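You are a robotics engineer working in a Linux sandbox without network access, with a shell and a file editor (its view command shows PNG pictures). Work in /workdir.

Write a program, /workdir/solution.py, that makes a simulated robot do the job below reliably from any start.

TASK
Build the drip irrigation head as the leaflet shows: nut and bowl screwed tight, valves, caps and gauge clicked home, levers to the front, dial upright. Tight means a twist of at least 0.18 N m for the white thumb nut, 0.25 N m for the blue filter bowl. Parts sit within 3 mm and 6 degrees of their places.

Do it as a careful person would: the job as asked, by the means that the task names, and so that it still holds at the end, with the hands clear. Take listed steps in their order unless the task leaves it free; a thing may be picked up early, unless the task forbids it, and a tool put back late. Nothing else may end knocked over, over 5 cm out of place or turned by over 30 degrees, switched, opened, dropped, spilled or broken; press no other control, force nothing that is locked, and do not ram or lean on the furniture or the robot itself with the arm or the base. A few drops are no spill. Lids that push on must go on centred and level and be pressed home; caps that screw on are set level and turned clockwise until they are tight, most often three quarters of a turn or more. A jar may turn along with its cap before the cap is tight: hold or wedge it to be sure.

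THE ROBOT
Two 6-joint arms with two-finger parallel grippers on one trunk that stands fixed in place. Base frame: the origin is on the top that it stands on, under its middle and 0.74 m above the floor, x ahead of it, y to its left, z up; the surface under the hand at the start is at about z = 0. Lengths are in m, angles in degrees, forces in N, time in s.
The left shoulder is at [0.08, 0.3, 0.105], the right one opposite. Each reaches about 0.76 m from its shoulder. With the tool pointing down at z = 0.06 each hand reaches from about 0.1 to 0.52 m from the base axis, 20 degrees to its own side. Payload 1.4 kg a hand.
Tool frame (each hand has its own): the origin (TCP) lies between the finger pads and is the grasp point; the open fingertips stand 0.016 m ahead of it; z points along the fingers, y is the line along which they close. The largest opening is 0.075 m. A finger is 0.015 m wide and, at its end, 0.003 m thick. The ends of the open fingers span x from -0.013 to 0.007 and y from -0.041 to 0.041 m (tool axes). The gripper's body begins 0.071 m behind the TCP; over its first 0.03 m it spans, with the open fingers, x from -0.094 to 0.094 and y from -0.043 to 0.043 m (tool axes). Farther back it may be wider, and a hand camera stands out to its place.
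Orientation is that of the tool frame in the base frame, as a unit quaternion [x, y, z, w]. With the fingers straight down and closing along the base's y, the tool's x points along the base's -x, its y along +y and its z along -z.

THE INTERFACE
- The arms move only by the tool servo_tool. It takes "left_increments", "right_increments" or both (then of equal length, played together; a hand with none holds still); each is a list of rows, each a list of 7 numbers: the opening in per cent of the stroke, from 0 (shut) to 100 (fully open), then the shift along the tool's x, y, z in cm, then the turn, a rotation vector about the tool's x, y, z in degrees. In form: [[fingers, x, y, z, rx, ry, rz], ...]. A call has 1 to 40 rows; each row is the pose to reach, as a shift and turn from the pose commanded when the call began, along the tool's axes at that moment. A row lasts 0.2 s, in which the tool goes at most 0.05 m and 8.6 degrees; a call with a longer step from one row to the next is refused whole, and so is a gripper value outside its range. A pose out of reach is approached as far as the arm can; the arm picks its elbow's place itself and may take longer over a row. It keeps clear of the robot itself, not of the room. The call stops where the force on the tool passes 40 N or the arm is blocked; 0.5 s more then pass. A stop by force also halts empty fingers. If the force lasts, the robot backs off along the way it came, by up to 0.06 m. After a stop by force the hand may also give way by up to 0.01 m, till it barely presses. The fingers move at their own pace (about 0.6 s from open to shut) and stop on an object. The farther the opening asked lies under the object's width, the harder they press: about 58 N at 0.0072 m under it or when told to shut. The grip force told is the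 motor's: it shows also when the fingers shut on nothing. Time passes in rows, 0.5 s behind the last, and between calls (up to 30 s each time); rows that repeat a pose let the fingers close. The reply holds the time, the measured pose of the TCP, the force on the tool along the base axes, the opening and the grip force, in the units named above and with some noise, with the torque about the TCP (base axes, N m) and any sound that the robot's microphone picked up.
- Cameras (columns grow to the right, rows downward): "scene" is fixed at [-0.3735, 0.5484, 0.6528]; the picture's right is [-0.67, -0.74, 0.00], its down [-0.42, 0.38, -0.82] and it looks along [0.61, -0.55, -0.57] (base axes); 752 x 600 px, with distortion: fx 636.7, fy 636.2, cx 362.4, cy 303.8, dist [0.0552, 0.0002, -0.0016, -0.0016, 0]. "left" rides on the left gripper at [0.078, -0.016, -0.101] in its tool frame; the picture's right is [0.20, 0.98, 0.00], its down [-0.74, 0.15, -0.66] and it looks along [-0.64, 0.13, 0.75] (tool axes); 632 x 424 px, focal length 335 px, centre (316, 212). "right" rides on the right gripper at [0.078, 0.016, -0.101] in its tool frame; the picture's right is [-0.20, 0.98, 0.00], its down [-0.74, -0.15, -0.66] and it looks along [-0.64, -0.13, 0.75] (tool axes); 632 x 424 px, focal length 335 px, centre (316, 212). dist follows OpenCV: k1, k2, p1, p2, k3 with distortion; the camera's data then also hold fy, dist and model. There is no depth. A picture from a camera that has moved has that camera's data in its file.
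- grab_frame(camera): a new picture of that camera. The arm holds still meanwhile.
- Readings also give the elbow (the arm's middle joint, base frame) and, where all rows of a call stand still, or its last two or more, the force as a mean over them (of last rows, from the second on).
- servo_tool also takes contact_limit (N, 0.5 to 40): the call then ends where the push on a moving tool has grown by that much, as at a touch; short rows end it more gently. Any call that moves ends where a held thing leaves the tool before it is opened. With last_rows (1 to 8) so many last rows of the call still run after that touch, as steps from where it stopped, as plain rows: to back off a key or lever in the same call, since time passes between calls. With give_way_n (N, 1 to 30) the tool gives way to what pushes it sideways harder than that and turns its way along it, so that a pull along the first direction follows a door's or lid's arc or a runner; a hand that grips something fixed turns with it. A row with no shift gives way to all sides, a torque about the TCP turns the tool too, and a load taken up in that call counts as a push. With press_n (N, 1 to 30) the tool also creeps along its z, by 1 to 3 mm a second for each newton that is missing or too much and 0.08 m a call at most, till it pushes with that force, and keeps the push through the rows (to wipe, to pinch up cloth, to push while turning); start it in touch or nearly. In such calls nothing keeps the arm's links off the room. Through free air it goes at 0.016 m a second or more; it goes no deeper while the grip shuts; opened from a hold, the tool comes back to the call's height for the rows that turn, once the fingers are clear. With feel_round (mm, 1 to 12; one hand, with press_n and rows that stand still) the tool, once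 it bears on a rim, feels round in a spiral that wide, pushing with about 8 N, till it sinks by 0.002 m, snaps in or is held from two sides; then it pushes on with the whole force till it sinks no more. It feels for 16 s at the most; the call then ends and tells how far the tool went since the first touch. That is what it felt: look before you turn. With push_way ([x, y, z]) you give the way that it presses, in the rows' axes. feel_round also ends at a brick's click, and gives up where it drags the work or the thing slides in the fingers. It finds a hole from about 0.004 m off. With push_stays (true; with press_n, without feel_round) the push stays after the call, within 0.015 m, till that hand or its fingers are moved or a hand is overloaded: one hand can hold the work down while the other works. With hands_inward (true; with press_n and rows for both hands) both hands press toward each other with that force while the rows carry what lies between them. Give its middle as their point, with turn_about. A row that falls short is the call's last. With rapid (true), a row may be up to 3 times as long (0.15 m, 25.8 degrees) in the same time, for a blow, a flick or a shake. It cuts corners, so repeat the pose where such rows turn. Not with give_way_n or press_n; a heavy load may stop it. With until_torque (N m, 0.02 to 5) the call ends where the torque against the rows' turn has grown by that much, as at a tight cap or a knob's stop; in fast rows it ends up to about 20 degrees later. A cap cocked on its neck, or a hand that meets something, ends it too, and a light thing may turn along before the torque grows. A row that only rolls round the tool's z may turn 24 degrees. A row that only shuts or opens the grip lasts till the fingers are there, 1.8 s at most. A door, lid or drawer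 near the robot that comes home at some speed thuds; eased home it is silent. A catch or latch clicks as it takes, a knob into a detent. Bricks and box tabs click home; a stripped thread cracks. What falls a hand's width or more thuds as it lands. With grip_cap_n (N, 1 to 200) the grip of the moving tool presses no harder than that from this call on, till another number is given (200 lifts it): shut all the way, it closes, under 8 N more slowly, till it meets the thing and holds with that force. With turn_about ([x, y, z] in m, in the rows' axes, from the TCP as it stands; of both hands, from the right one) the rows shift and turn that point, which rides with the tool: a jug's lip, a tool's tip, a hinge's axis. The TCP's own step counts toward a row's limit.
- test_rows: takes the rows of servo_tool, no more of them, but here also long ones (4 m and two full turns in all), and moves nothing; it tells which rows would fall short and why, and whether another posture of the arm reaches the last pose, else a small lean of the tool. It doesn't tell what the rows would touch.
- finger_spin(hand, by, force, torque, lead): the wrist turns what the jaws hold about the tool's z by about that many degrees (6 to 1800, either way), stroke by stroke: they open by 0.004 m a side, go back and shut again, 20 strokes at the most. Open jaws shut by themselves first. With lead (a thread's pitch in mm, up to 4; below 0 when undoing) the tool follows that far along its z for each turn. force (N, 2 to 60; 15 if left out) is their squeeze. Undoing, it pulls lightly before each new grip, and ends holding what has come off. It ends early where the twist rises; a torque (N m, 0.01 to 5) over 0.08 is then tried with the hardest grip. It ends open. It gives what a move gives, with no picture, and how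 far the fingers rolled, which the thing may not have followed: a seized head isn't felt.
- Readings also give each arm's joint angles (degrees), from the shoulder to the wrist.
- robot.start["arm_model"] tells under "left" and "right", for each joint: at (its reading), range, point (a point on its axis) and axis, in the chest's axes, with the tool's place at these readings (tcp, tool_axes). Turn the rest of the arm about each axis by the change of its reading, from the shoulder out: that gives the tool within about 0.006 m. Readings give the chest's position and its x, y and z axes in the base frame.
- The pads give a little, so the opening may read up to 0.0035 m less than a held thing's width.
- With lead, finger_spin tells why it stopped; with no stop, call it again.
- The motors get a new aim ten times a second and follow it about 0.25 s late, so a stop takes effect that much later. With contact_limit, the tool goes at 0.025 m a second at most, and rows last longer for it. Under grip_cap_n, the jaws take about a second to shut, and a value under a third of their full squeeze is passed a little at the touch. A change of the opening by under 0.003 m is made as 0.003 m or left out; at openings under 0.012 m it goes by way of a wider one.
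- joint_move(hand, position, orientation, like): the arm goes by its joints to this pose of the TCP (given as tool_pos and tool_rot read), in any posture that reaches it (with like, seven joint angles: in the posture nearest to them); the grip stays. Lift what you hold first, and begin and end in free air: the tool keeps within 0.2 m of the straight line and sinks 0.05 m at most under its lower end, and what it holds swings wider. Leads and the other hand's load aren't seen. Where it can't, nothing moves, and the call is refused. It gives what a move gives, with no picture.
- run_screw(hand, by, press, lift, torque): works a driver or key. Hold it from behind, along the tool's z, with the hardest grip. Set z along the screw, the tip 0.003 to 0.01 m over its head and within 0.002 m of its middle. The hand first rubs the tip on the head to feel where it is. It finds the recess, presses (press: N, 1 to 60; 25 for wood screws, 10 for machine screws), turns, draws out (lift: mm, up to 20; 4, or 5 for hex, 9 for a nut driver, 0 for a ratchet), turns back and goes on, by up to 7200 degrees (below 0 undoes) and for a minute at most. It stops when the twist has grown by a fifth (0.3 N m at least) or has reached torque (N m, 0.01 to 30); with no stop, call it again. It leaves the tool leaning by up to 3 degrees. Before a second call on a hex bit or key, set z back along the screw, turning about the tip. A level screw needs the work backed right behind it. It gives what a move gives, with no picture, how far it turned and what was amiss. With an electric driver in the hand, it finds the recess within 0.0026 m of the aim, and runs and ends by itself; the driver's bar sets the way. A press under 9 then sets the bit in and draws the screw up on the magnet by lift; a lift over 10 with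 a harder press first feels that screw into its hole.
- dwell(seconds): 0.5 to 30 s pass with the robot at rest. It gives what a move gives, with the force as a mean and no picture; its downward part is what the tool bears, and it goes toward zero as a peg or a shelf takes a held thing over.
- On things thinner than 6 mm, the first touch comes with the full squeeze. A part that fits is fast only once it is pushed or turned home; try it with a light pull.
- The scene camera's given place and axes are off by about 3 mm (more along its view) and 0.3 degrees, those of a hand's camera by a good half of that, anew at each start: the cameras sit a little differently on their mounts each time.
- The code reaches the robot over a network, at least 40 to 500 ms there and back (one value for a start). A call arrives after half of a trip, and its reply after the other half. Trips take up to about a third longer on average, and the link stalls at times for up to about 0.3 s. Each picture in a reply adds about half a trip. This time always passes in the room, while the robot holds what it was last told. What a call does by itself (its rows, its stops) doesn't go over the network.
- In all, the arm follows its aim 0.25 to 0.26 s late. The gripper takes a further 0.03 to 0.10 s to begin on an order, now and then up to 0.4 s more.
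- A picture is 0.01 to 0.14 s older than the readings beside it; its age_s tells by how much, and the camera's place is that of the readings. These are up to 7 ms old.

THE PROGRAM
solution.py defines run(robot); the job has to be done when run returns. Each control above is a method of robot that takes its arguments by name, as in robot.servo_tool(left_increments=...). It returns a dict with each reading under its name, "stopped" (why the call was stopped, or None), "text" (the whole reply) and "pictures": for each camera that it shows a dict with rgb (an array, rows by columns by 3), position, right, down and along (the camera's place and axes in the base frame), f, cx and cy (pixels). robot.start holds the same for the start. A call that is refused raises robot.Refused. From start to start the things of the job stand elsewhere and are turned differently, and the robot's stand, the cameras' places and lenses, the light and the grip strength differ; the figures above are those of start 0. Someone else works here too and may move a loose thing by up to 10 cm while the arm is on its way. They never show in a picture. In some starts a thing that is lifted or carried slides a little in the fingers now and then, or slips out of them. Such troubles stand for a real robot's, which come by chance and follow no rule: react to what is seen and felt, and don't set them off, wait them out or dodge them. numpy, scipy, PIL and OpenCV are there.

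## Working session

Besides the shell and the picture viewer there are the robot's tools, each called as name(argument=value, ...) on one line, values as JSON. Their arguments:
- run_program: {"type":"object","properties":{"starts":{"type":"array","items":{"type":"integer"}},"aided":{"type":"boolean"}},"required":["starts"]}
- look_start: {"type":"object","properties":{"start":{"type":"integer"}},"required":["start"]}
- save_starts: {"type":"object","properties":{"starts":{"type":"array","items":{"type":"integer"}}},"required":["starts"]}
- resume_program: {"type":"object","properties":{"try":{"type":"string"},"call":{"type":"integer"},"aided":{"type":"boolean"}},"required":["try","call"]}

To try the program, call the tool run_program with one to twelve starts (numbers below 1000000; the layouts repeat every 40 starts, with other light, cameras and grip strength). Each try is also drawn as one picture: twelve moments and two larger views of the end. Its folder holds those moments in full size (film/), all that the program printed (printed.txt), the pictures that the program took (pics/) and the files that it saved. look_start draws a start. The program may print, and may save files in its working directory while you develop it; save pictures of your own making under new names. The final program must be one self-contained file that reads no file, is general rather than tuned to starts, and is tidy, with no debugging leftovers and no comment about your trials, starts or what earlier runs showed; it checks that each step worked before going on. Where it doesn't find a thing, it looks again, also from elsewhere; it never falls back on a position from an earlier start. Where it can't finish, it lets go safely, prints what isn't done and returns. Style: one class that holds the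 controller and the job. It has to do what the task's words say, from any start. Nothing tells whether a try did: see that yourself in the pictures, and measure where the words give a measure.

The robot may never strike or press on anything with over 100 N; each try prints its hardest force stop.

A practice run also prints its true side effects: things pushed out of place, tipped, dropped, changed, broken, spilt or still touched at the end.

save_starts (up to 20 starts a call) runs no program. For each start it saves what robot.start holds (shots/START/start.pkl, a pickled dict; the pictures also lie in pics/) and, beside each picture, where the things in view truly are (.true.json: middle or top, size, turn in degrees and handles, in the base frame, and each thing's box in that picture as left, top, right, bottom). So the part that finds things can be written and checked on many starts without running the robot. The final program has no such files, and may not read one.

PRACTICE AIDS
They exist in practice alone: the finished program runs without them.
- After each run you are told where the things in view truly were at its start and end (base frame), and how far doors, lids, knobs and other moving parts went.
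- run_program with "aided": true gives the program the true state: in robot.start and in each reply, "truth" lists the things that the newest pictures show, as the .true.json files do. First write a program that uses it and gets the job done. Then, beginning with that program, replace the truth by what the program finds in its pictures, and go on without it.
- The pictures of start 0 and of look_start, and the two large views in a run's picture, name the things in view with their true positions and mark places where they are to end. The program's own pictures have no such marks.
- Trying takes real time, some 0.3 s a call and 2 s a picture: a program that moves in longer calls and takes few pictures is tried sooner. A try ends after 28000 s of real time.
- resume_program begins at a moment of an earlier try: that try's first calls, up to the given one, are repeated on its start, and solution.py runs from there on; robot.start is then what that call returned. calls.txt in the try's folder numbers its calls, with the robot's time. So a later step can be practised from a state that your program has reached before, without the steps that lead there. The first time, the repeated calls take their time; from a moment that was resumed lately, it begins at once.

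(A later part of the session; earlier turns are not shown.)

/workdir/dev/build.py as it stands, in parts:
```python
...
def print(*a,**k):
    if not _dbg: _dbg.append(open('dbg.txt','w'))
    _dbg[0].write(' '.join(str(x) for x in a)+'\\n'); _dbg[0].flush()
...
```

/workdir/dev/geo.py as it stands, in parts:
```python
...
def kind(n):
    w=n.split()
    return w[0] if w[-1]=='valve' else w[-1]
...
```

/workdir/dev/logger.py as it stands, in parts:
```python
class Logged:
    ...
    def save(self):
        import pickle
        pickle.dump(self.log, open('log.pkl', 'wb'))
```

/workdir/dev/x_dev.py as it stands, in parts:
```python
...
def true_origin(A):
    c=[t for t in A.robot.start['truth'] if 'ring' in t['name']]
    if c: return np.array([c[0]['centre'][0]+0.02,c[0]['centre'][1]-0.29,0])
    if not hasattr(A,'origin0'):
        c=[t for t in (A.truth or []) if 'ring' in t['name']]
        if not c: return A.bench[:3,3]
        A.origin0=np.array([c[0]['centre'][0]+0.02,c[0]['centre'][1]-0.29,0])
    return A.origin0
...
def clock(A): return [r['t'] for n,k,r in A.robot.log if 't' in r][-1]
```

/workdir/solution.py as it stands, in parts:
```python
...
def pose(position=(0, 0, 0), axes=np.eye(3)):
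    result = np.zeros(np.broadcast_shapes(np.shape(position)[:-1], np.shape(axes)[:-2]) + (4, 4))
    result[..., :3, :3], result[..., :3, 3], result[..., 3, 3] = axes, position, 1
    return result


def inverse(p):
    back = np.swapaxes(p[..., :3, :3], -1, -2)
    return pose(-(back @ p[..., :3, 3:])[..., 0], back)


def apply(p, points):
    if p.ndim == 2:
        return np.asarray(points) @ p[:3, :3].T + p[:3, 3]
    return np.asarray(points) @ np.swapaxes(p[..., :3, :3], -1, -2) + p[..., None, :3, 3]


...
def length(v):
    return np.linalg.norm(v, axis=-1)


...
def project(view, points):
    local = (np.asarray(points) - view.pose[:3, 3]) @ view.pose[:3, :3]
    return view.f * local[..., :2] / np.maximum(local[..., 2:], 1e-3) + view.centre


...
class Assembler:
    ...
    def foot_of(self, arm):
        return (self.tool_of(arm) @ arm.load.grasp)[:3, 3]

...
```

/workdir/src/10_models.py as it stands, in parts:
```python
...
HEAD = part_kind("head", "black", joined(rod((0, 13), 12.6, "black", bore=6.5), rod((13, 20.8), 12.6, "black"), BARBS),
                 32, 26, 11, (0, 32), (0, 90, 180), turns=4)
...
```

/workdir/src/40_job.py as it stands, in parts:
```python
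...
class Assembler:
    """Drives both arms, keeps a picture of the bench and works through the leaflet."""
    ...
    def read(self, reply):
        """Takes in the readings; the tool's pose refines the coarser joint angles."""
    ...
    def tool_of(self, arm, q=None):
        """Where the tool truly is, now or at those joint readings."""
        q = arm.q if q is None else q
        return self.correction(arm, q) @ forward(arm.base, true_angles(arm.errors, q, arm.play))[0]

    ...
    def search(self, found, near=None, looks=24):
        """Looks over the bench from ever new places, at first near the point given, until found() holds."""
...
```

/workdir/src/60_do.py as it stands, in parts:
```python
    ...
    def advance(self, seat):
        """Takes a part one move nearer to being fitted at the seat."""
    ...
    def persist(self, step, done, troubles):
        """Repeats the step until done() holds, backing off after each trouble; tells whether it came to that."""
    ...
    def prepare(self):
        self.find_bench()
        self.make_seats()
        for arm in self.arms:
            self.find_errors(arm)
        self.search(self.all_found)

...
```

```bash
cd /workdir && cat dev/x_dev.py; cat dev/e13.py; cat dev/e19.py | head -40; grep -n "# dev" src/60_do.py | cut -c1-260
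```

```text
KIND_OF={'ring':RING,'pack':PACK,'nut':NUT,'cap':CAP,'bowl':BOWL,'gauge':GAUGE,'head':HEAD}
def kind_of(t):
    w=t['name'].split(); return VALVES[w[0]] if w[-1]=='valve' else KIND_OF.get(w[-1])
def true_origin(A):
    c=[t for t in A.robot.start['truth'] if 'ring' in t['name']]
    if c: return np.array([c[0]['centre'][0]+0.02,c[0]['centre'][1]-0.29,0])
    if not hasattr(A,'origin0'):
        c=[t for t in (A.truth or []) if 'ring' in t['name']]
        if not c: return A.bench[:3,3]
        A.origin0=np.array([c[0]['centre'][0]+0.02,c[0]['centre'][1]-0.29,0])
    return A.origin0
def versus(A,kind,p):
    if not A.truth or not A.robot.start.get('truth'): return ''
    c=[t for t in A.truth if kind_of(t) is kind]
    if not c: return '| -'
    mid=apply(pose(true_origin(A))@inverse(A.bench)@p,kind.middle+[-0.008*kind.lever,0,0])
    t=min(c,key=lambda t:length(mid-t['centre']))
    return '| T d=%s yaw %.0f tilt %.0f z %.0f'%(((t['centre']-mid)/MM).round(0),t['yaw'],t['tilt'],t['foot_top_z'][0]/MM)
def clock(A): return [r['t'] for n,k,r in A.robot.log if 't' in r][-1]
def go(robot):
    import time; t0=time.process_time(); w0=time.time()
    A=Assembler(robot)
    class Out(Exception): pass
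    read=A.read
    def capped(reply):
        if reply.get('t',0)>CAP_T: raise Out()
        return read(reply)
    A.read=capped
    try:
        A.prepare(); print('prepared',clock(A),[p.kind.name for p in A.parts])
        for seat in A.seats:
            print('==',seat.kind.name,'t %.0f cpu %.0f wall %.0f'%(clock(A),time.process_time()-t0,time.time()-w0))
            t1=clock(A); A.failed,A.places_used,A.last_seen,A.fallen=[],[],None,None
            if not A.persist(lambda:A.advance(seat),lambda:seat.done or clock(A)-t1>(900 if seat.thread else 700),16) or not seat.done:
                print('GAVE UP',seat.kind.name); A.clear_away()
                if seat.kind in (NUT,BOWL) or A.busy.load is not None: break
                seat.done=True
            robot.save()
        print('== end t %.0f cpu %.0f wall %.0f'%(clock(A),time.process_time()-t0,time.time()-w0))
        A.clear_away()
    except Out: print('OUT OF TIME')
    except Exception:
        import traceback; print('CRASH',traceback.format_exc())
CAP_T=3200
# resumed: ring on the neck
HOOK_FROM,HOOK_TO=0.0035,0.018
def go(robot):
    try:
        print(list(robot.start)); s=dict(robot.dwell(seconds=0.5)); s['pictures']={c:robot.grab_frame(camera=c)['pictures'][c] for c in ('left','right','scene')}
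        s['arm_model']=robot.start.get('arm_model',ARM_MODEL); s['truth']=[dict(name='ring',centre=[0.25,0.02,0.015])]; robot.start=s
        A=Assembler(robot)
        for arm in A.arms: arm.astray=True; A.resume_control(arm)
        A.find_bench(); A.make_seats()
        for arm in A.arms: A.find_errors(arm)
        seat=A.seats[0]; A.search(lambda:A.loose_parts(RING),seat.pose[:3,3]); k=[0]; print('== ring hook to',HOOK_TO)
        def step(): k[0]+=1; A.advance(seat)
        A.persist(step,lambda:seat.done or k[0]>9,5)
        print('== pack',seat.done,clock(A))
    except Exception:
        import traceback; print('CRASH',traceback.format_exc())
53:            print("  seen %s q %.1f turn_known %s" % (part.kind.name, part.quality, part.turn_known), self.versus(part.kind, part.pose))  # dev
59:            print("  plan %s %.1f lean %.0f change" % (plan.arm.name, plan.cost, angle_between((part.pose @ plan.grasp)[:3, 2], -Z) / DEG), change / UNITS)  # dev
74:        print("  at grasp", twist_between(tool, self.tool_of(arm)) / UNITS, arm.push - free)  # dev
87:                print("  slip in", back, twist_between(goal, self.tool_of(arm)) / UNITS, miss / MM, arm.force, self.guard_room_at(arm, goal[None]) / MM)  # dev
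157:        print("  load %.2f %.1f" % (fit.score, fit.surprise), twist_between(load.gripped, inverse(tool) @ fit.pose) / UNITS, "slid %.2f" % slid.score, twist_between(load.gripped, inverse(tool) @ slid.pose) / UNITS, self.versus(load.kind, fit.pose))  # dev
226:            print("  over rim %.0f" % (rim / MM), twist_between(target, self.tool_of(arm) @ arm.load.grasp) / UNITS)  # dev
233:                print("  sunk", force, twist_between(target, self.tool_of(arm) @ arm.load.grasp) / UNITS, arm.push - free, self.versus(arm.load.kind, target))  # dev
252:            print("  down", twist_between(target, self.tool_of(arm) @ arm.load.grasp) / UNITS, arm.push, self.versus(arm.load.kind, target))  # dev
266:        print("  pushed", force, arm.force, self.foot_of(arm) / MM, self.versus(arm.load.kind, self.tool_of(arm) @ arm.load.grasp))  # dev
305:        print("  ring pressed", arm.name, "hook" if aside > 0.004 else steep, "aside %.1f" % (aside / MM), twist_between(tool, self.tool_of(arm)) / UNITS, arm.force, self.versus(RING, seat.pose))  # dev
308:            print("  harder", twist_between(tool, self.tool_of(arm)) / UNITS, arm.force, self.versus(RING, seat.pose))  # dev
336:            print("  firm %.0f" % (angle / DEG), arm.twist, twist_between(tool, self.tool_of(arm)) / UNITS)  # dev
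354:        print("  stroke", arm.name, len(tools), door, "lean %.0f" % (angle_between(tools[0, :3, 2], -Z) / DEG))  # dev
372:            print("  stroke at %d sunk %.1f" % (at, sunk / MM), arm.twist, twist_between(stroke[at], self.tool_of(arm)) / UNITS, self.versus(kind, seat.pose))  # dev
398:            print("  ring %.2f %.2f n %d tilt %.0f high %.0f z %.1f" % (down.score, fit.score, fit.count, np.arccos(fit.pose[2, 2]) / DEG, np.arctan2(-fit.pose[1, 2], -fit.pose[0, 2]) / DEG, fit.pose[2, 3] / MM), self.versus(RING, seat.pose))  # dev
415:        print("  inspect %s score %.2f n %d" % (kind.name, fit.score, fit.count), miss / UNITS, self.versus(kind, seat.pose))  # dev
450:        print("  to", "final" if place.final else "spare", target[:3, 3] / MM, "lean %.0f" % (angle_between(self.holding_at(arm, target)[:3, 2], -Z) / DEG))  # dev
```

```bash
cd /workdir && awk '/^== head/{c++} c>=1' runs/044_start504/dbg.txt | head -60 | cut -c1-200; cat dev/logger.py | head -50; ls runs | grep -c . ; ls runs/04[2-4]* -d | tr '\n' ' '
```

```text
== head t 1341 cpu 76 wall 2076
  seen head q 4.1 turn_known True | T d=[-1. -0. -1.] yaw -54 tilt 0 z 0
  plan left 1.4 lean 5 change [-2.84 -3.81  6.   -1.34 -0.08 -5.65]
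  at grasp [ 0.23 -0.5  -1.16 -0.14  0.12 -0.31] 1.3
  load 0.75 1.4 [-0.61  0.04 -0.89  0.15 -0.33 -0.05] slid 0.76 [-0.51 -0.01 -1.06  0.17 -0.56 -0.07] | T d=[ 0. -0. -1.] yaw -1 tilt 1 z 126
  to final [268.49 115.31 102.  ] lean 5
  load 0.74 1.5 [-0.54  0.01 -0.94  0.33 -0.09 -0.14] slid 0.75 [-0.42 -0.03 -1.14  0.32 -0.33 -0.14] | T d=[ 0. -0. -0.] yaw 1 tilt 3 z 118
  over rim 112 [ 0.01 -0.02 17.48 -1.44 -1.61  0.16]
  sunk 0 [-0.15  0.13  6.95 -1.07 -1.14  0.18] 7.3 | T d=[0. 0. 6.] yaw 1 tilt 2 z 108
  sunk 3 [-0.17 -0.14  6.96 -1.07 -1.19  0.13] 6.8999999999999995 | T d=[0. 0. 6.] yaw 1 tilt 2 z 108
  sunk 8 [ 0.17 -0.27  3.96 -1.03 -1.18  0.13] 11.3 | T d=[0. 0. 3.] yaw 1 tilt 2 z 105
    ! 1384.9 None snap [ 0.  -0.1 18.6]
  pushed 16 [ 0.  -0.1 18.6] [268.91 115.31 100.42] | T d=[-0. -0. -0.] yaw 1 tilt 0 z 100
== head t 1392 cpu 82 wall 2179
  seen head q 3.3 turn_known True | T d=[ 0.  1. -0.] yaw -123 tilt 0 z 0
  plan right 2.2 lean 10 change [-3.71 -2.7   2.41 -0.43  0.43  4.92]
  at grasp [-0.68 -0.43 -0.89 -0.3   0.47 -0.09] 1.3
  load 0.58 1.6 [ 0.19  0.44  0.4   0.47 -0.26 -0.12] slid 0.57 [-0.3   0.37  1.01  0.46 -0.09 -0.11] | T d=[-1.  1.  2.] yaw -174 tilt 1 z 136
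  to final [268.89  63.32 102.  ] lean 11
  load 0.47 1.0 [ 0.47  0.15  0.2   0.3  -0.07 -0.06] slid 0.50 [ 2.21  0.42 -1.69  0.27 -0.23 -0.07] | T d=[-1.  0.  2.] yaw -177 tilt 1 z 111
  over rim 112 [ 1.53  1.84  8.81  1.01 -0.72  3.14]
  sunk 0 [-0.36  1.17  5.42  1.19 -0.49  0.05] 2.5 | T d=[0. 1. 7.] yaw 180 tilt 2 z 109
    ! 1438.6 None snap [-0.7  0.6 19.8]
  pushed 28 [-0.7  0.6 19.8] [268.84  58.34  94.07] | T d=[0. 5. 6.] yaw 179 tilt 1 z 100
== head t 1447 cpu 87 wall 2308
  seen head q 3.8 turn_known True | T d=[ 0. -1. -1.] yaw -70 tilt 0 z 0
  plan right 1.4 lean 5 change [ 0.51 -2.47 -5.77 -0.27  0.17  1.09]
  at grasp [-0.19 -0.29 -1.25  0.09  0.04 -0.01] -0.7000000000000002
  load 0.63 1.3 [ 0.92  0.19  0.11  0.2   0.64 -0.07] slid 0.64 [ 1.27  0.22 -0.3   0.22  0.64 -0.08] | T d=[-1. -0.  0.] yaw -88 tilt 0 z 125
  to final [269.29  11.32 102.  ] lean 4
  load 0.62 1.2 [ 0.71  0.3   0.21  0.2   0.16 -0.08] slid 0.63 [ 1.31  0.3  -0.45  0.32  0.1  -0.1 ] | T d=[-1. -1.  0.] yaw -88 tilt 2 z 117
  over rim 112 [-0.53 -0.29 14.69  0.82 -1.11  0.86]
  sunk 0 [ 0.1  -0.63  6.18  0.84 -1.07  0.45] 5.1000000000000005 | T d=[-1. -1.  7.] yaw -88 tilt 2 z 109
    ! 1492.4 None snap [-1.  -0.2 19.1]
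  pushed 28 [-1.  -0.2 19.1] [269.95   8.06  97.04] | T d=[-1.  3.  3.] yaw -89 tilt 1 z 100
== head t 1501 cpu 93 wall 2442
  seen head q 4.0 turn_known False | T d=[-1. -0.  0.] yaw -132 tilt 90 z 0
  plan right 14.2 lean 1 change [-1.86  1.26 -1.56  0.77 -0.53  0.5 ]
  at grasp [-0.31 -0.74 -0.53  0.01  0.28  0.17] 0.0
    look right score 0.96 n 37 reach 6 surprise 1.2 moved [ 0. -0. -0.  0.  0.  0.]
  load 0.75 0.7 [ 0.44  0.19 -0.02  0.03  0.23 -0.07] slid 0.75 [ 0.48  0.2  -0.1   0.03  0.24 -0.07] | T d=[-0. -0. -1.] yaw 112 tilt 89 z 24
  to spare [ 267.1 -196.6   12.6] lean 0
  down [-1.24  0.12  0.93  0.02  0.29  0.2 ] 6.6 | T d=[-1. -0.  0.] yaw 106 tilt 89 z 0
    look right score 0.80 n 38 reach 6 surprise 1.0 moved [ 0.  0. -0.  0.  0.  0.]
  seen head q 3.9 turn_known False | T d=[-0.  1. -1.] yaw 66 tilt 89 z -3
  plan right 9.1 lean 32 change [ 0.94 -4.41 -2.73  2.49 -1.85 -0.29]
  at grasp [-0.14 -0.28 -0.57  0.37 -0.13 -0.27] 0.10000000000000009
  load 0.56 1.8 [ 0.56  0.68 -0.31  0.02 -0.17 -0.35] slid 0.61 [ 1.17  0.88 -0.97 -0.04  0.73 -0.35] | T d=[1. 0. 0.] yaw -117 tilt 5 z 44
  to spare [ 400.54 -150.68   22.  ] lean 55
  down [-1.05 -0.03  0.1   0.37  0.44  0.02] 5.0 | T d=[-1.  1.  1.] yaw -117 tilt 4 z 22
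  seen head q 3.0 turn_known True | T d=[ 0. -0.  0.] yaw -118 tilt 0 z 22
  plan right 1.5 lean 4 change [-0.03  1.25  0.73  1.37 -0.71 -4.51]
  at grasp [-1.61 -0.35 -1.02 -0.3   0.25 -0.09] 0.10000000000000009
  load 0.73 0.8 [ 0.56  0.1  -0.01 -0.12 -0.06  0.1 ] slid 0.73 [ 0.64  0.12 -0.12 -0.17 -0.1   0.13] | T d=[-0.  0. -1.] yaw 178 tilt 1 z 128
  to final [269.69 -40.68 102.  ] lean 5
  load 0.69 0.7 [ 0.52  0.03 -0.05 -0.09 -0.12  0.07] slid 0.70 [ 0.76  0.12 -0.36 -0.07 -0.33  0.07] | T d=[-0.  1. -1.] yaw 178 tilt 3 z 116
  over rim 112 [-0.09  0.23 15.73  1.33 -1.19 -0.29]
  sunk 0 [-0.29  0.03  6.93  0.76 -0.64 -0.09] 6.300000000000001 | T d=[-0. -0.  7.] yaw 178 tilt 2 z 108
  sunk 3 [-0.16 -0.2   5.54  0.99 -0.84 -0.11] 6.7 | T d=[-0. -0.  6.] yaw 178 tilt 3 z 107
    ! 1605.4 None snap [-0.1  0.5 20.5]
class Logged:
    """dev only: records every call and reply"""
    def __init__(self, robot):
        self._r = robot; self.Refused = robot.Refused; self.start = robot.start
        self.log = [('start', {}, self._strip(robot.start))]
    def _strip(self, r):
        d = {k: v for k, v in r.items() if k != 'pictures'}
        d['pictures'] = {c: {k: v for k, v in p.items() if k != 'rgb'} for c, p in r.get('pictures', {}).items()}
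        return d
    def __getattr__(self, name):
        f = getattr(self._r, name)
        def call(**kw):
            try:
                r = f(**kw)
            except self.Refused as e:
                self.log.append((name, kw, {'refused': str(e)})); raise
            self.log.append((name, kw, self._strip(r)))
            return r
        return call
    def note(self, what, /, **kw):
        self.log.append(('note:' + what, kw, {}))
    def save(self):
        import pickle
        pickle.dump(self.log, open('log.pkl', 'wb'))
291
runs/042_start298 runs/042_start331 runs/042_start335 runs/042_start337 runs/043_start137 runs/043_start298 runs/043_start335 runs/043_start337 runs/043_start482 runs/043_start484 runs/044_start215 runs/044_start238 runs/044_start335 runs/044_start337 runs/044_start490 runs/044_start499 runs/044_start504 runs/044_start507 
```

```bash
cd /workdir && cat > dev/hyaw.py <<'E'
"""hyaw.py RUN..: true turn of each head from the last look to the snap"""
import glob,re,sys,numpy as np
w=lambda a:(a+45)%90-45
R=[]
for run in sys.argv[1:]:
  for f in sorted(glob.glob('/workdir/runs/%s_*/dbg.txt'%run)):
    T=open(f).read()
    for blk in T.split('\n== ')[1:]:
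        if not blk.startswith('head'): continue
        L=blk.splitlines(); i=max([k for k,l in enumerate(L) if l.startswith('  to final')] or [-1])
        if i<0: continue
        lean=L[i].split()[-1]
        ov=[l for l in L[i:] if 'over rim' in l]; pu=[l for l in L[i:] if l.startswith('  pushed')]; ld=[l for l in L[i-1:] if l.startswith('  load')]
        su=[l for l in L[i:] if l.startswith('  sunk')]
        if not pu or 'yaw' not in pu[-1]: continue
        g=lambda l:float(re.search(r'yaw (\S+)',l)[1]) if 'yaw' in l else np.nan
        rz=lambda l:float(re.search(r'\[(.*?)\]',l)[1].split()[5])
        R.append((f.split('/')[3],lean,[l.split()[1] for l in ld][-2:],round(w(g(su[0]))),round(rz(su[0]),1),round(w(g(pu[-1])))))
for r in R:
    if abs(r[-1])>=3 or abs(r[3])>=3: print(r)
e=np.array([[r[3],r[3]-r[4],r[5],r[5]-r[3]] for r in R]); print(len(R),'rms at rim, perception, final, push',np.sqrt((e**2).mean(0)).round(2),'mean',e.mean(0).round(2))
E
python3 dev/hyaw.py 034 042 043 044; python3 - <<'E'
import pickle
L=pickle.load(open('/workdir/runs/044_start504/log.pkl','rb'))
print(L[0][2]['truth'][9]); print(set(n for n,k,r in L))
for n,k,r in L:
    if n.startswith('note'): print(n,{a:type(b).__name__ for a,b in k.items()}); break
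E
cat dev/ov.py | head -40; grep -n "note(" src/*.py | cut -c1-330
```

```text
('034_start241', '0', ['0.56', '0.54'], -2, 0.5, -3)
('034_start241', '1', ['0.60', '0.67'], 6, 0.1, 5)
('034_start241', '1', ['0.55', '0.57'], 3, 0.1, 3)
('034_start243', '1', ['0.68', '0.63'], -3, 0.1, -3)
('034_start245', '0', ['0.60', '0.52'], -3, -0.1, -3)
('034_start248', '0', ['0.70', '0.65'], -4, -0.3, -4)
('034_start251', '2', ['0.68', '0.64'], 3, 0.3, 3)
('034_start254', '0', ['0.63', '0.63'], -3, -0.6, -2)
('034_start255', '0', ['0.72', '0.69'], 3, -0.5, 3)
('034_start255', '3', ['0.77', '0.57'], 3, -0.5, 3)
('034_start278', '0', ['0.72', '0.68'], 3, 0.4, 4)
('034_start278', '1', ['0.69', '0.72'], 4, 0.0, 4)
('042_start331', '1', ['0.71', '0.71'], -3, -0.6, -3)
('042_start335', '1', ['0.69', '0.72'], 4, -0.3, 4)
('042_start335', '0', ['0.68', '0.71'], 3, 0.1, 4)
('042_start335', '1', ['0.67', '0.67'], 4, -0.4, 4)
('043_start298', '1', ['0.74', '0.71'], 4, 0.1, 4)
('043_start298', '0', ['0.66', '0.65'], 4, -0.6, 4)
('043_start298', '5', ['0.72', '0.69'], 4, 0.4, 4)
('043_start484', '0', ['0.68', '0.58'], -5, -0.1, -5)
('044_start215', '0', ['0.73', '0.67'], 4, 0.3, 4)
('044_start335', '0', ['0.70', '0.67'], 2, -0.2, 3)
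('044_start335', '1', ['0.72', '0.76'], 3, -0.1, 3)
('044_start335', '5', ['0.65', '0.59'], 5, 0.4, 5)
('044_start499', '1', ['0.70', '0.69'], 4, -0.2, 4)
('044_start499', '1', ['0.68', '0.74'], 4, -0.4, 4)
('044_start507', '5', ['0.80', '0.69'], -2, 0.2, -3)
113 rms at rim, perception, final, push [2.15 2.15 2.21 0.48] mean [0.19 0.25 0.21 0.02]
{'name': 'red valve', 'centre': [0.392, -0.125, 0.042], 'size': [0.023, 0.038, 0.068], 'yaw': -90.0, 'tilt': 0, 'foot_top_z': [0.008, 0.076]}
{'note:bench', 'note:miss', 'start', 'note:look', 'grab_frame', 'servo_tool', 'note:aim', 'joint_move'}
note:aim {'arm': 'str', 'aim': 'ndarray', 'q': 'ndarray', 'way': 'ndarray'}
"""ov.py out cols scale RUN:pic[,pic..] ... : pictures with the model edges drawn (o) or plain"""
from lib import *
KN={k.name:k for k in KINDS}
def looks(run):
    run=sorted(glob.glob(f'/workdir/runs/{run}*'),key=len)[0]; pics,L=runpics(run); out={}
    for f,c,r,i in pics:
        n=[x for x in L[i+1:i+3] if x[0]=='note:look']
        if n: out[int(os.path.basename(f).split('_')[0])]=(f,n[0][1],L[i][2],L[i+1:i+5])
    return out
def view_of(f,n):
    v=make_view(loadpic(f)); v.pose=n['camera']; v.screens=hand_screens(n['tool'],n['gap']); return v
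if __name__=='__main__':
    out,cols,scale=sys.argv[1],int(sys.argv[2]),float(sys.argv[3]); ims=[]
    for a in sys.argv[4:]:
        run,ps=a.split(':'); Ls=looks(run)
        for p in ps.split(','):
            f,n,_,after=Ls[int(p.rstrip('o'))]; v=view_of(f,n)
            im=cv2.resize(np.clip(v.image*1.15,0,255).astype(np.uint8)[:,:,::-1],None,fx=scale,fy=scale,interpolation=cv2.INTER_CUBIC)
            if p.endswith('o'):
                S=joined(placed(FIXTURES,n['bench']),*[placed(KN[k].shape,P) for k,P,_ in n['parts'] if P is not None])
                if n.get('load'):
                    P=[x[1]['pose'] for x in after if x[0]=='note:load']; S=joined(S,placed(KN[n['load'][0]].shape,P[0] if P else n['tool']@n['load'][1]))
                im=draw(v,expected_edges(v,S),None,scale,im)
            cv2.putText(im,run+':'+p,(4,14),0,0.5,(0,255,255),1); ims.append(im)
    while len(ims)%cols: ims.append(0*ims[0])
    cv2.imwrite(out,np.vstack([np.hstack(ims[k:k+cols]) for k in range(0,len(ims),cols)]))
src/40_job.py:212:            self.robot.note("aim", arm=arm.name, aim=arm.aim, q=arm.q, way=arm.way)  # dev
src/40_job.py:312:            self.robot.note("miss", miss=place - now)  # dev
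src/40_job.py:322:        self.robot.note("miss", miss=place - apply(self.tool_of(arm), point))  # dev
src/40_job.py:413:        self.robot.note("look", robot=view.robot, leaflet=self.leaflet, arm=arm.name, camera=view.pose, q=arm.q, play=arm.play, gap=arm.gap, bench=self.bench, tool=self.tool_of(arm), score=fit.score, anchored=view.anchored, sighting=arm.sightings[-1] if view.anchored else None, load=None if arm.load is None els
src/40_job.py:488:        self.robot.note("bench", bench=self.bench, leaflet=bench @ inverse(fit.pose) @ place, sure=sure)  # dev
```

```bash
cd /workdir && cat > dev/e20.py <<'E'
# valves and heads only
def go(robot):
    A=Assembler(robot)
    try:
        A.prepare(); print('prepared',clock(A),[p.kind.name for p in A.parts])
        for seat in A.seats:
            if not (seat.kind.lever or seat.kind is HEAD): seat.done=True; continue
            print('==',seat.kind.name,'t %.0f'%clock(A))
            t1=clock(A); A.failed,A.places_used,A.last_seen,A.fallen=[],[],None,None
            if not A.persist(lambda:A.advance(seat),lambda:seat.done or clock(A)-t1>400,8) or not seat.done:
                print('GAVE UP',seat.kind.name); break
            robot.save()
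        print('== end t %.0f'%clock(A))
    except Exception:
        import traceback; print('CRASH',traceback.format_exc())
E
cat dev/build.py; grep -n "note(" src/60_do.py | cut -c1-200; sed -n 413p src/40_job.py | cut -c300-700; for s in 376 379; do grep -n -i "stop\|force" runs/052_start$s/calls.txt | head -3; done; head -3 runs/052_start376/calls.txt
```

```text
"""python3 dev/build.py [extra.py ...] -> dev build with logger;  python3 dev/build.py final -> clean build"""
import sys,glob
parts=[open(f).read() for f in sorted(glob.glob('/workdir/src/[0-8]*.py'))]
if sys.argv[1:]==['final']:
    s=''.join(parts)+open('/workdir/src/90_run.py').read()
    s=''.join(l for l in s.splitlines(True) if not l.rstrip().endswith('# dev'))
else:
    s=''.join(parts)+'\n\n'+open('/workdir/dev/logger.py').read()+'\n'+''.join(open(f).read() for f in sys.argv[1:])+'''
_dbg=[]
def print(*a,**k):
    if not _dbg: _dbg.append(open('dbg.txt','w'))
    _dbg[0].write(' '.join(str(x) for x in a)+'\\n'); _dbg[0].flush()
def run(robot):
    np.set_printoptions(precision=2,suppress=True,linewidth=200)
    robot=Logged(robot)
    try: go(robot)
    finally: robot.save()
'''
compile(s,'solution.py','exec')
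open('/workdir/solution.py','w').write(s)
d is None else (arm.load.kind.name, arm.load.grasp), parts=[(p.kind.name, p.pose, p.fitted) for p in self.parts])  # dev
1 2.1 s servo_tool
2 3.6 s servo_tool
3 6.4 s servo_tool
```

```bash
cd /workdir && grep -n "def make_view" -A22 src/20_vision.py; grep -n "def sample" -A10 src/20_vision.py; grep -n "def project" -A8 src/20_vision.py; grep -n "read_turn\|turn_known" src/*.py | grep -v "# dev" | cut -c1-170; grep -n "def take_stock" -A62 src/40_job.py | grep -v "# dev"
```

```text
4:def make_view(picture):
5-    """A picture freed of lens distortion, with its pinhole camera."""
6-    rgb = np.ascontiguousarray(picture["rgb"]).astype(np.uint8)
7-    f, cx, cy = picture["f"], picture["cx"], picture["cy"]
8-    if picture.get("dist") is not None:
9-        lens = np.array([[f, 0, cx], [0, picture.get("fy", f), cy], [0, 0, 1.0]])
10-        ideal = np.array([[f, 0, cx], [0, f, cy], [0, 0, 1.0]])
11-        maps = cv2.initUndistortRectifyMap(lens, np.array(picture["dist"], float), None, ideal,
12-                                           rgb.shape[1::-1], cv2.CV_32FC1)
13-        rgb = cv2.remap(rgb, *maps, cv2.INTER_CUBIC, borderMode=cv2.BORDER_REPLICATE)
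14-    axes = np.array([picture["right"], picture["down"], picture["along"]], float).T
15-    axes = Rotation.from_matrix(axes).as_matrix()
16-    return SimpleNamespace(image=cv2.GaussianBlur(rgb.astype(np.float32), (0, 0), 0.6), f=f,
17-                           centre=np.array([cx, cy]), size=np.array(rgb.shape[1::-1]),
18-                           pose=pose(picture["position"], axes), screens=[], steps={})
19-
20-
21-def project(view, points):
22-    local = (np.asarray(points) - view.pose[:3, 3]) @ view.pose[:3, :3]
23-    return view.f * local[..., :2] / np.maximum(local[..., 2:], 1e-3) + view.centre
24-
25-
26-def rays(view, pixels):
41:def sample(image, pixels):
42-    grid = pixels.reshape(len(pixels), -1, 2).astype(np.float32)
43-    values = cv2.remap(image, grid[..., 0], grid[..., 1], cv2.INTER_LINEAR, borderMode=cv2.BORDER_REPLICATE)
44-    return values.reshape(pixels.shape[:-1] + image.shape[2:])
45-
46-
47-def cast(solids, eye, ways):
48-    """Distance, number of the solid (-1 for the bench) and colour that each ray meets first."""
49-    depth = np.where(ways[:, 2] < 0, (-0.0005 - eye[2]) / np.minimum(ways[:, 2], -1e-6), 9.0)
50-    which = np.full(len(ways), -1)
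51-    colour = np.tile(np.array(COLOURS["bench"], float), (len(ways), 1))
21:def project(view, points):
22-    local = (np.asarray(points) - view.pose[:3, 3]) @ view.pose[:3, :3]
23-    return view.f * local[..., :2] / np.maximum(local[..., 2:], 1e-3) + view.centre
24-
25-
26-def rays(view, pixels):
27-    flat = (np.asarray(pixels) - view.centre) / view.f
28-    return unit(np.concatenate([flat, np.ones_like(flat[..., :1])], -1)) @ view.pose[:3, :3].T
29-
src/26_parts.py:154:def read_turn(view, kind, p):
src/40_job.py:545:        turned = read_turn(view, fit.kind, fit.pose)
src/40_job.py:546:        part.turn_known = turned is not None or same and part.turn_known
src/40_job.py:573:                part = SimpleNamespace(kind=None, pose=fit.pose, fitted=False, quality=0.0, turn_known=False)
src/50_plan.py:151:            if kind is GAUGE and not part.turn_known:
src/50_plan.py:180:            if load.kind is GAUGE and not load.turn_known:
src/60_do.py:54:            if part.kind.turns and part.pose[2, 2] > 0.9 and not (part.turn_known or asked):
src/60_do.py:55:                self.search(lambda: part.turn_known, part.pose[:3, 3], 4)
src/60_do.py:165:            turned = read_turn(view, load.kind, fit.pose)
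src/60_do.py:166:            if turned is not None and load.kind is HEAD and load.turn_known and turned[:3, 0] @ fit.pose[:3, 0] > 0.97:
src/60_do.py:169:            load.turn_known |= turned is not None
550:    def take_stock(self, view, near=None):
551-        """Brings the list of loose parts up to date with the view, all over or only round the point near."""
552-        def wanted(point):
553-            return near is None or length((point - near)[:2]) < 0.11
554-
555-        def overlap(one, other):
556-            return distance_to(placed(one.kind.shape, one.pose), apply(other.pose, other.kind.middle[None]))[0] < 0.004
557-
558-        known, unknown = self.fixed_solids(), joined(view.robot, self.leaflet)
559-        weigh_colours(view, self.bench, known, unknown)
560-        others, expected = joined(known, unknown), []
561-        for part in self.loose_parts():
562-            shape = placed(part.kind.shape, part.pose)
563-            outline = silhouette(view, shape, joined(others, self.loose_solids(but=part)))
564-            if outline.share > 0.45 and outline.whole > 0.65 and wanted(part.pose[:3, 3]):
565-                expected.append((part, bare_share(view, outline)))
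566-            elif outline.whole > 0:
567-                mark_explained(view, shape)
568-        kinds = [kind for kind in KINDS if any(seat.kind is kind and not seat.done for seat in self.seats)]
569-        confirmed = []
570-        for fit in find_parts(view, kinds, self.stations, others, wanted, self.fallen):
571-            part = next((part for part in self.loose_parts() if overlap(part, fit) or overlap(fit, part)), None)
572-            if part is None:
573-                part = SimpleNamespace(kind=None, pose=fit.pose, fitted=False, quality=0.0, turn_known=False)
574-                self.parts.append(part)
575-            if fit.quality * (1 if part.kind is fit.kind else 0.75) > part.quality:
576-                self.note_part(view, part, fit)
577-            confirmed.append(part)
578-        for part, bare in expected:
579-            if any(part is other for other in confirmed):
580-                continue
581-            fit = judge(view, part.kind, part.pose, joined(others, self.loose_solids(but=part)))
582-            if fit.score > 0.55 and fit.cover > 0.1:
583-                if fit.quality > part.quality:
584-                    self.note_part(view, part, fit)
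585-            elif length(part.pose[:3, 3] - view.pose[:3, 3]) < 0.55:
586-                part.quality *= 0.85 if fit.score > 0.5 and fit.cover > 0 else 0.6
587-                if bare > 0.6 or part.quality < 0.3:
588-                    self.forget(part)
589-
590-    def knows(self, part):
591-        return any(part is other for other in self.parts)
592-
593-    def forget(self, part):
594-        self.parts = [other for other in self.parts if other is not part]
595-        self.last_seen = part.pose[:3, 3] * [1, 1, 0]
596-
597-    def all_found(self):
598-        """Whether a part has been seen well for each seat that is still empty."""
599-        return all(sum(part.quality > 0.9 for part in self.loose_parts(kind))
600-                   >= sum(seat.kind is kind and not seat.done for seat in self.seats) for kind in KINDS)
```

```bash
cd /workdir && python3 - <<'E'
s=open('dev/e20.py').read()
s=s.replace("    A=Assembler(robot)\n","""    global read_barbs
    A=Assembler(robot); plain=read_barbs; kept=[]
    def recorded(view,p):
        out=plain(view,p)
        try:
            mid=apply(pose(true_origin(A))@inverse(A.bench)@p,HEAD.middle)
            c=[t for t in A.truth or [] if 'head' in t['name'] and length(mid-t['centre'])<0.008 and t['tilt']<15]
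            if c and length(view.pose[:3,3]-p[:3,3])<0.26:
                x0,y0=np.clip(project(view,apply(p,HEAD.middle)).astype(int)-80,0,view.size-160)
                w=SimpleNamespace(f=view.f,centre=view.centre-[x0,y0],size=np.array([160,160]),pose=view.pose,screens=view.screens,image=view.image[y0:y0+160,x0:x0+160].astype(np.float16))
                arm=A.busy
                kept.append(dict(view=w,pose=p,out=out,truth=c[0],bench=A.bench,held=arm.load is not None and length(A.foot_of(arm)-p[:3,3])<0.01,tool=A.tool_of(arm),gap=arm.gap,arm=arm.name,t=clock(A),seat=sum(s.done for s in A.seats)))
                import pickle; pickle.dump(kept,open('barbs.pkl','wb'))
        except Exception as e: print('rec',repr(e))
        return out
    read_barbs=recorded
""")
open('dev/e20.py','w').write(s)
E
python3 dev/build.py dev/x_dev.py dev/e20.py; sed -n 540,549p src/40_job.py
```

```text
                + [place.pose for place in places] + caught)

    def note_part(self, view, part, fit):
        """Takes over what the fit says of a part; a turn that the view doesn't show stays as it was."""
        same = part.kind is fit.kind and angle_between(part.pose[:3, 2], fit.pose[:3, 2]) < 15 * DEG
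        turned = read_turn(view, fit.kind, fit.pose)
        part.turn_known = turned is not None or same and part.turn_known
        part.pose = turned if turned is not None else turned_like(fit.pose, part.pose) if same else fit.pose
        part.kind, part.quality = fit.kind, fit.quality
```

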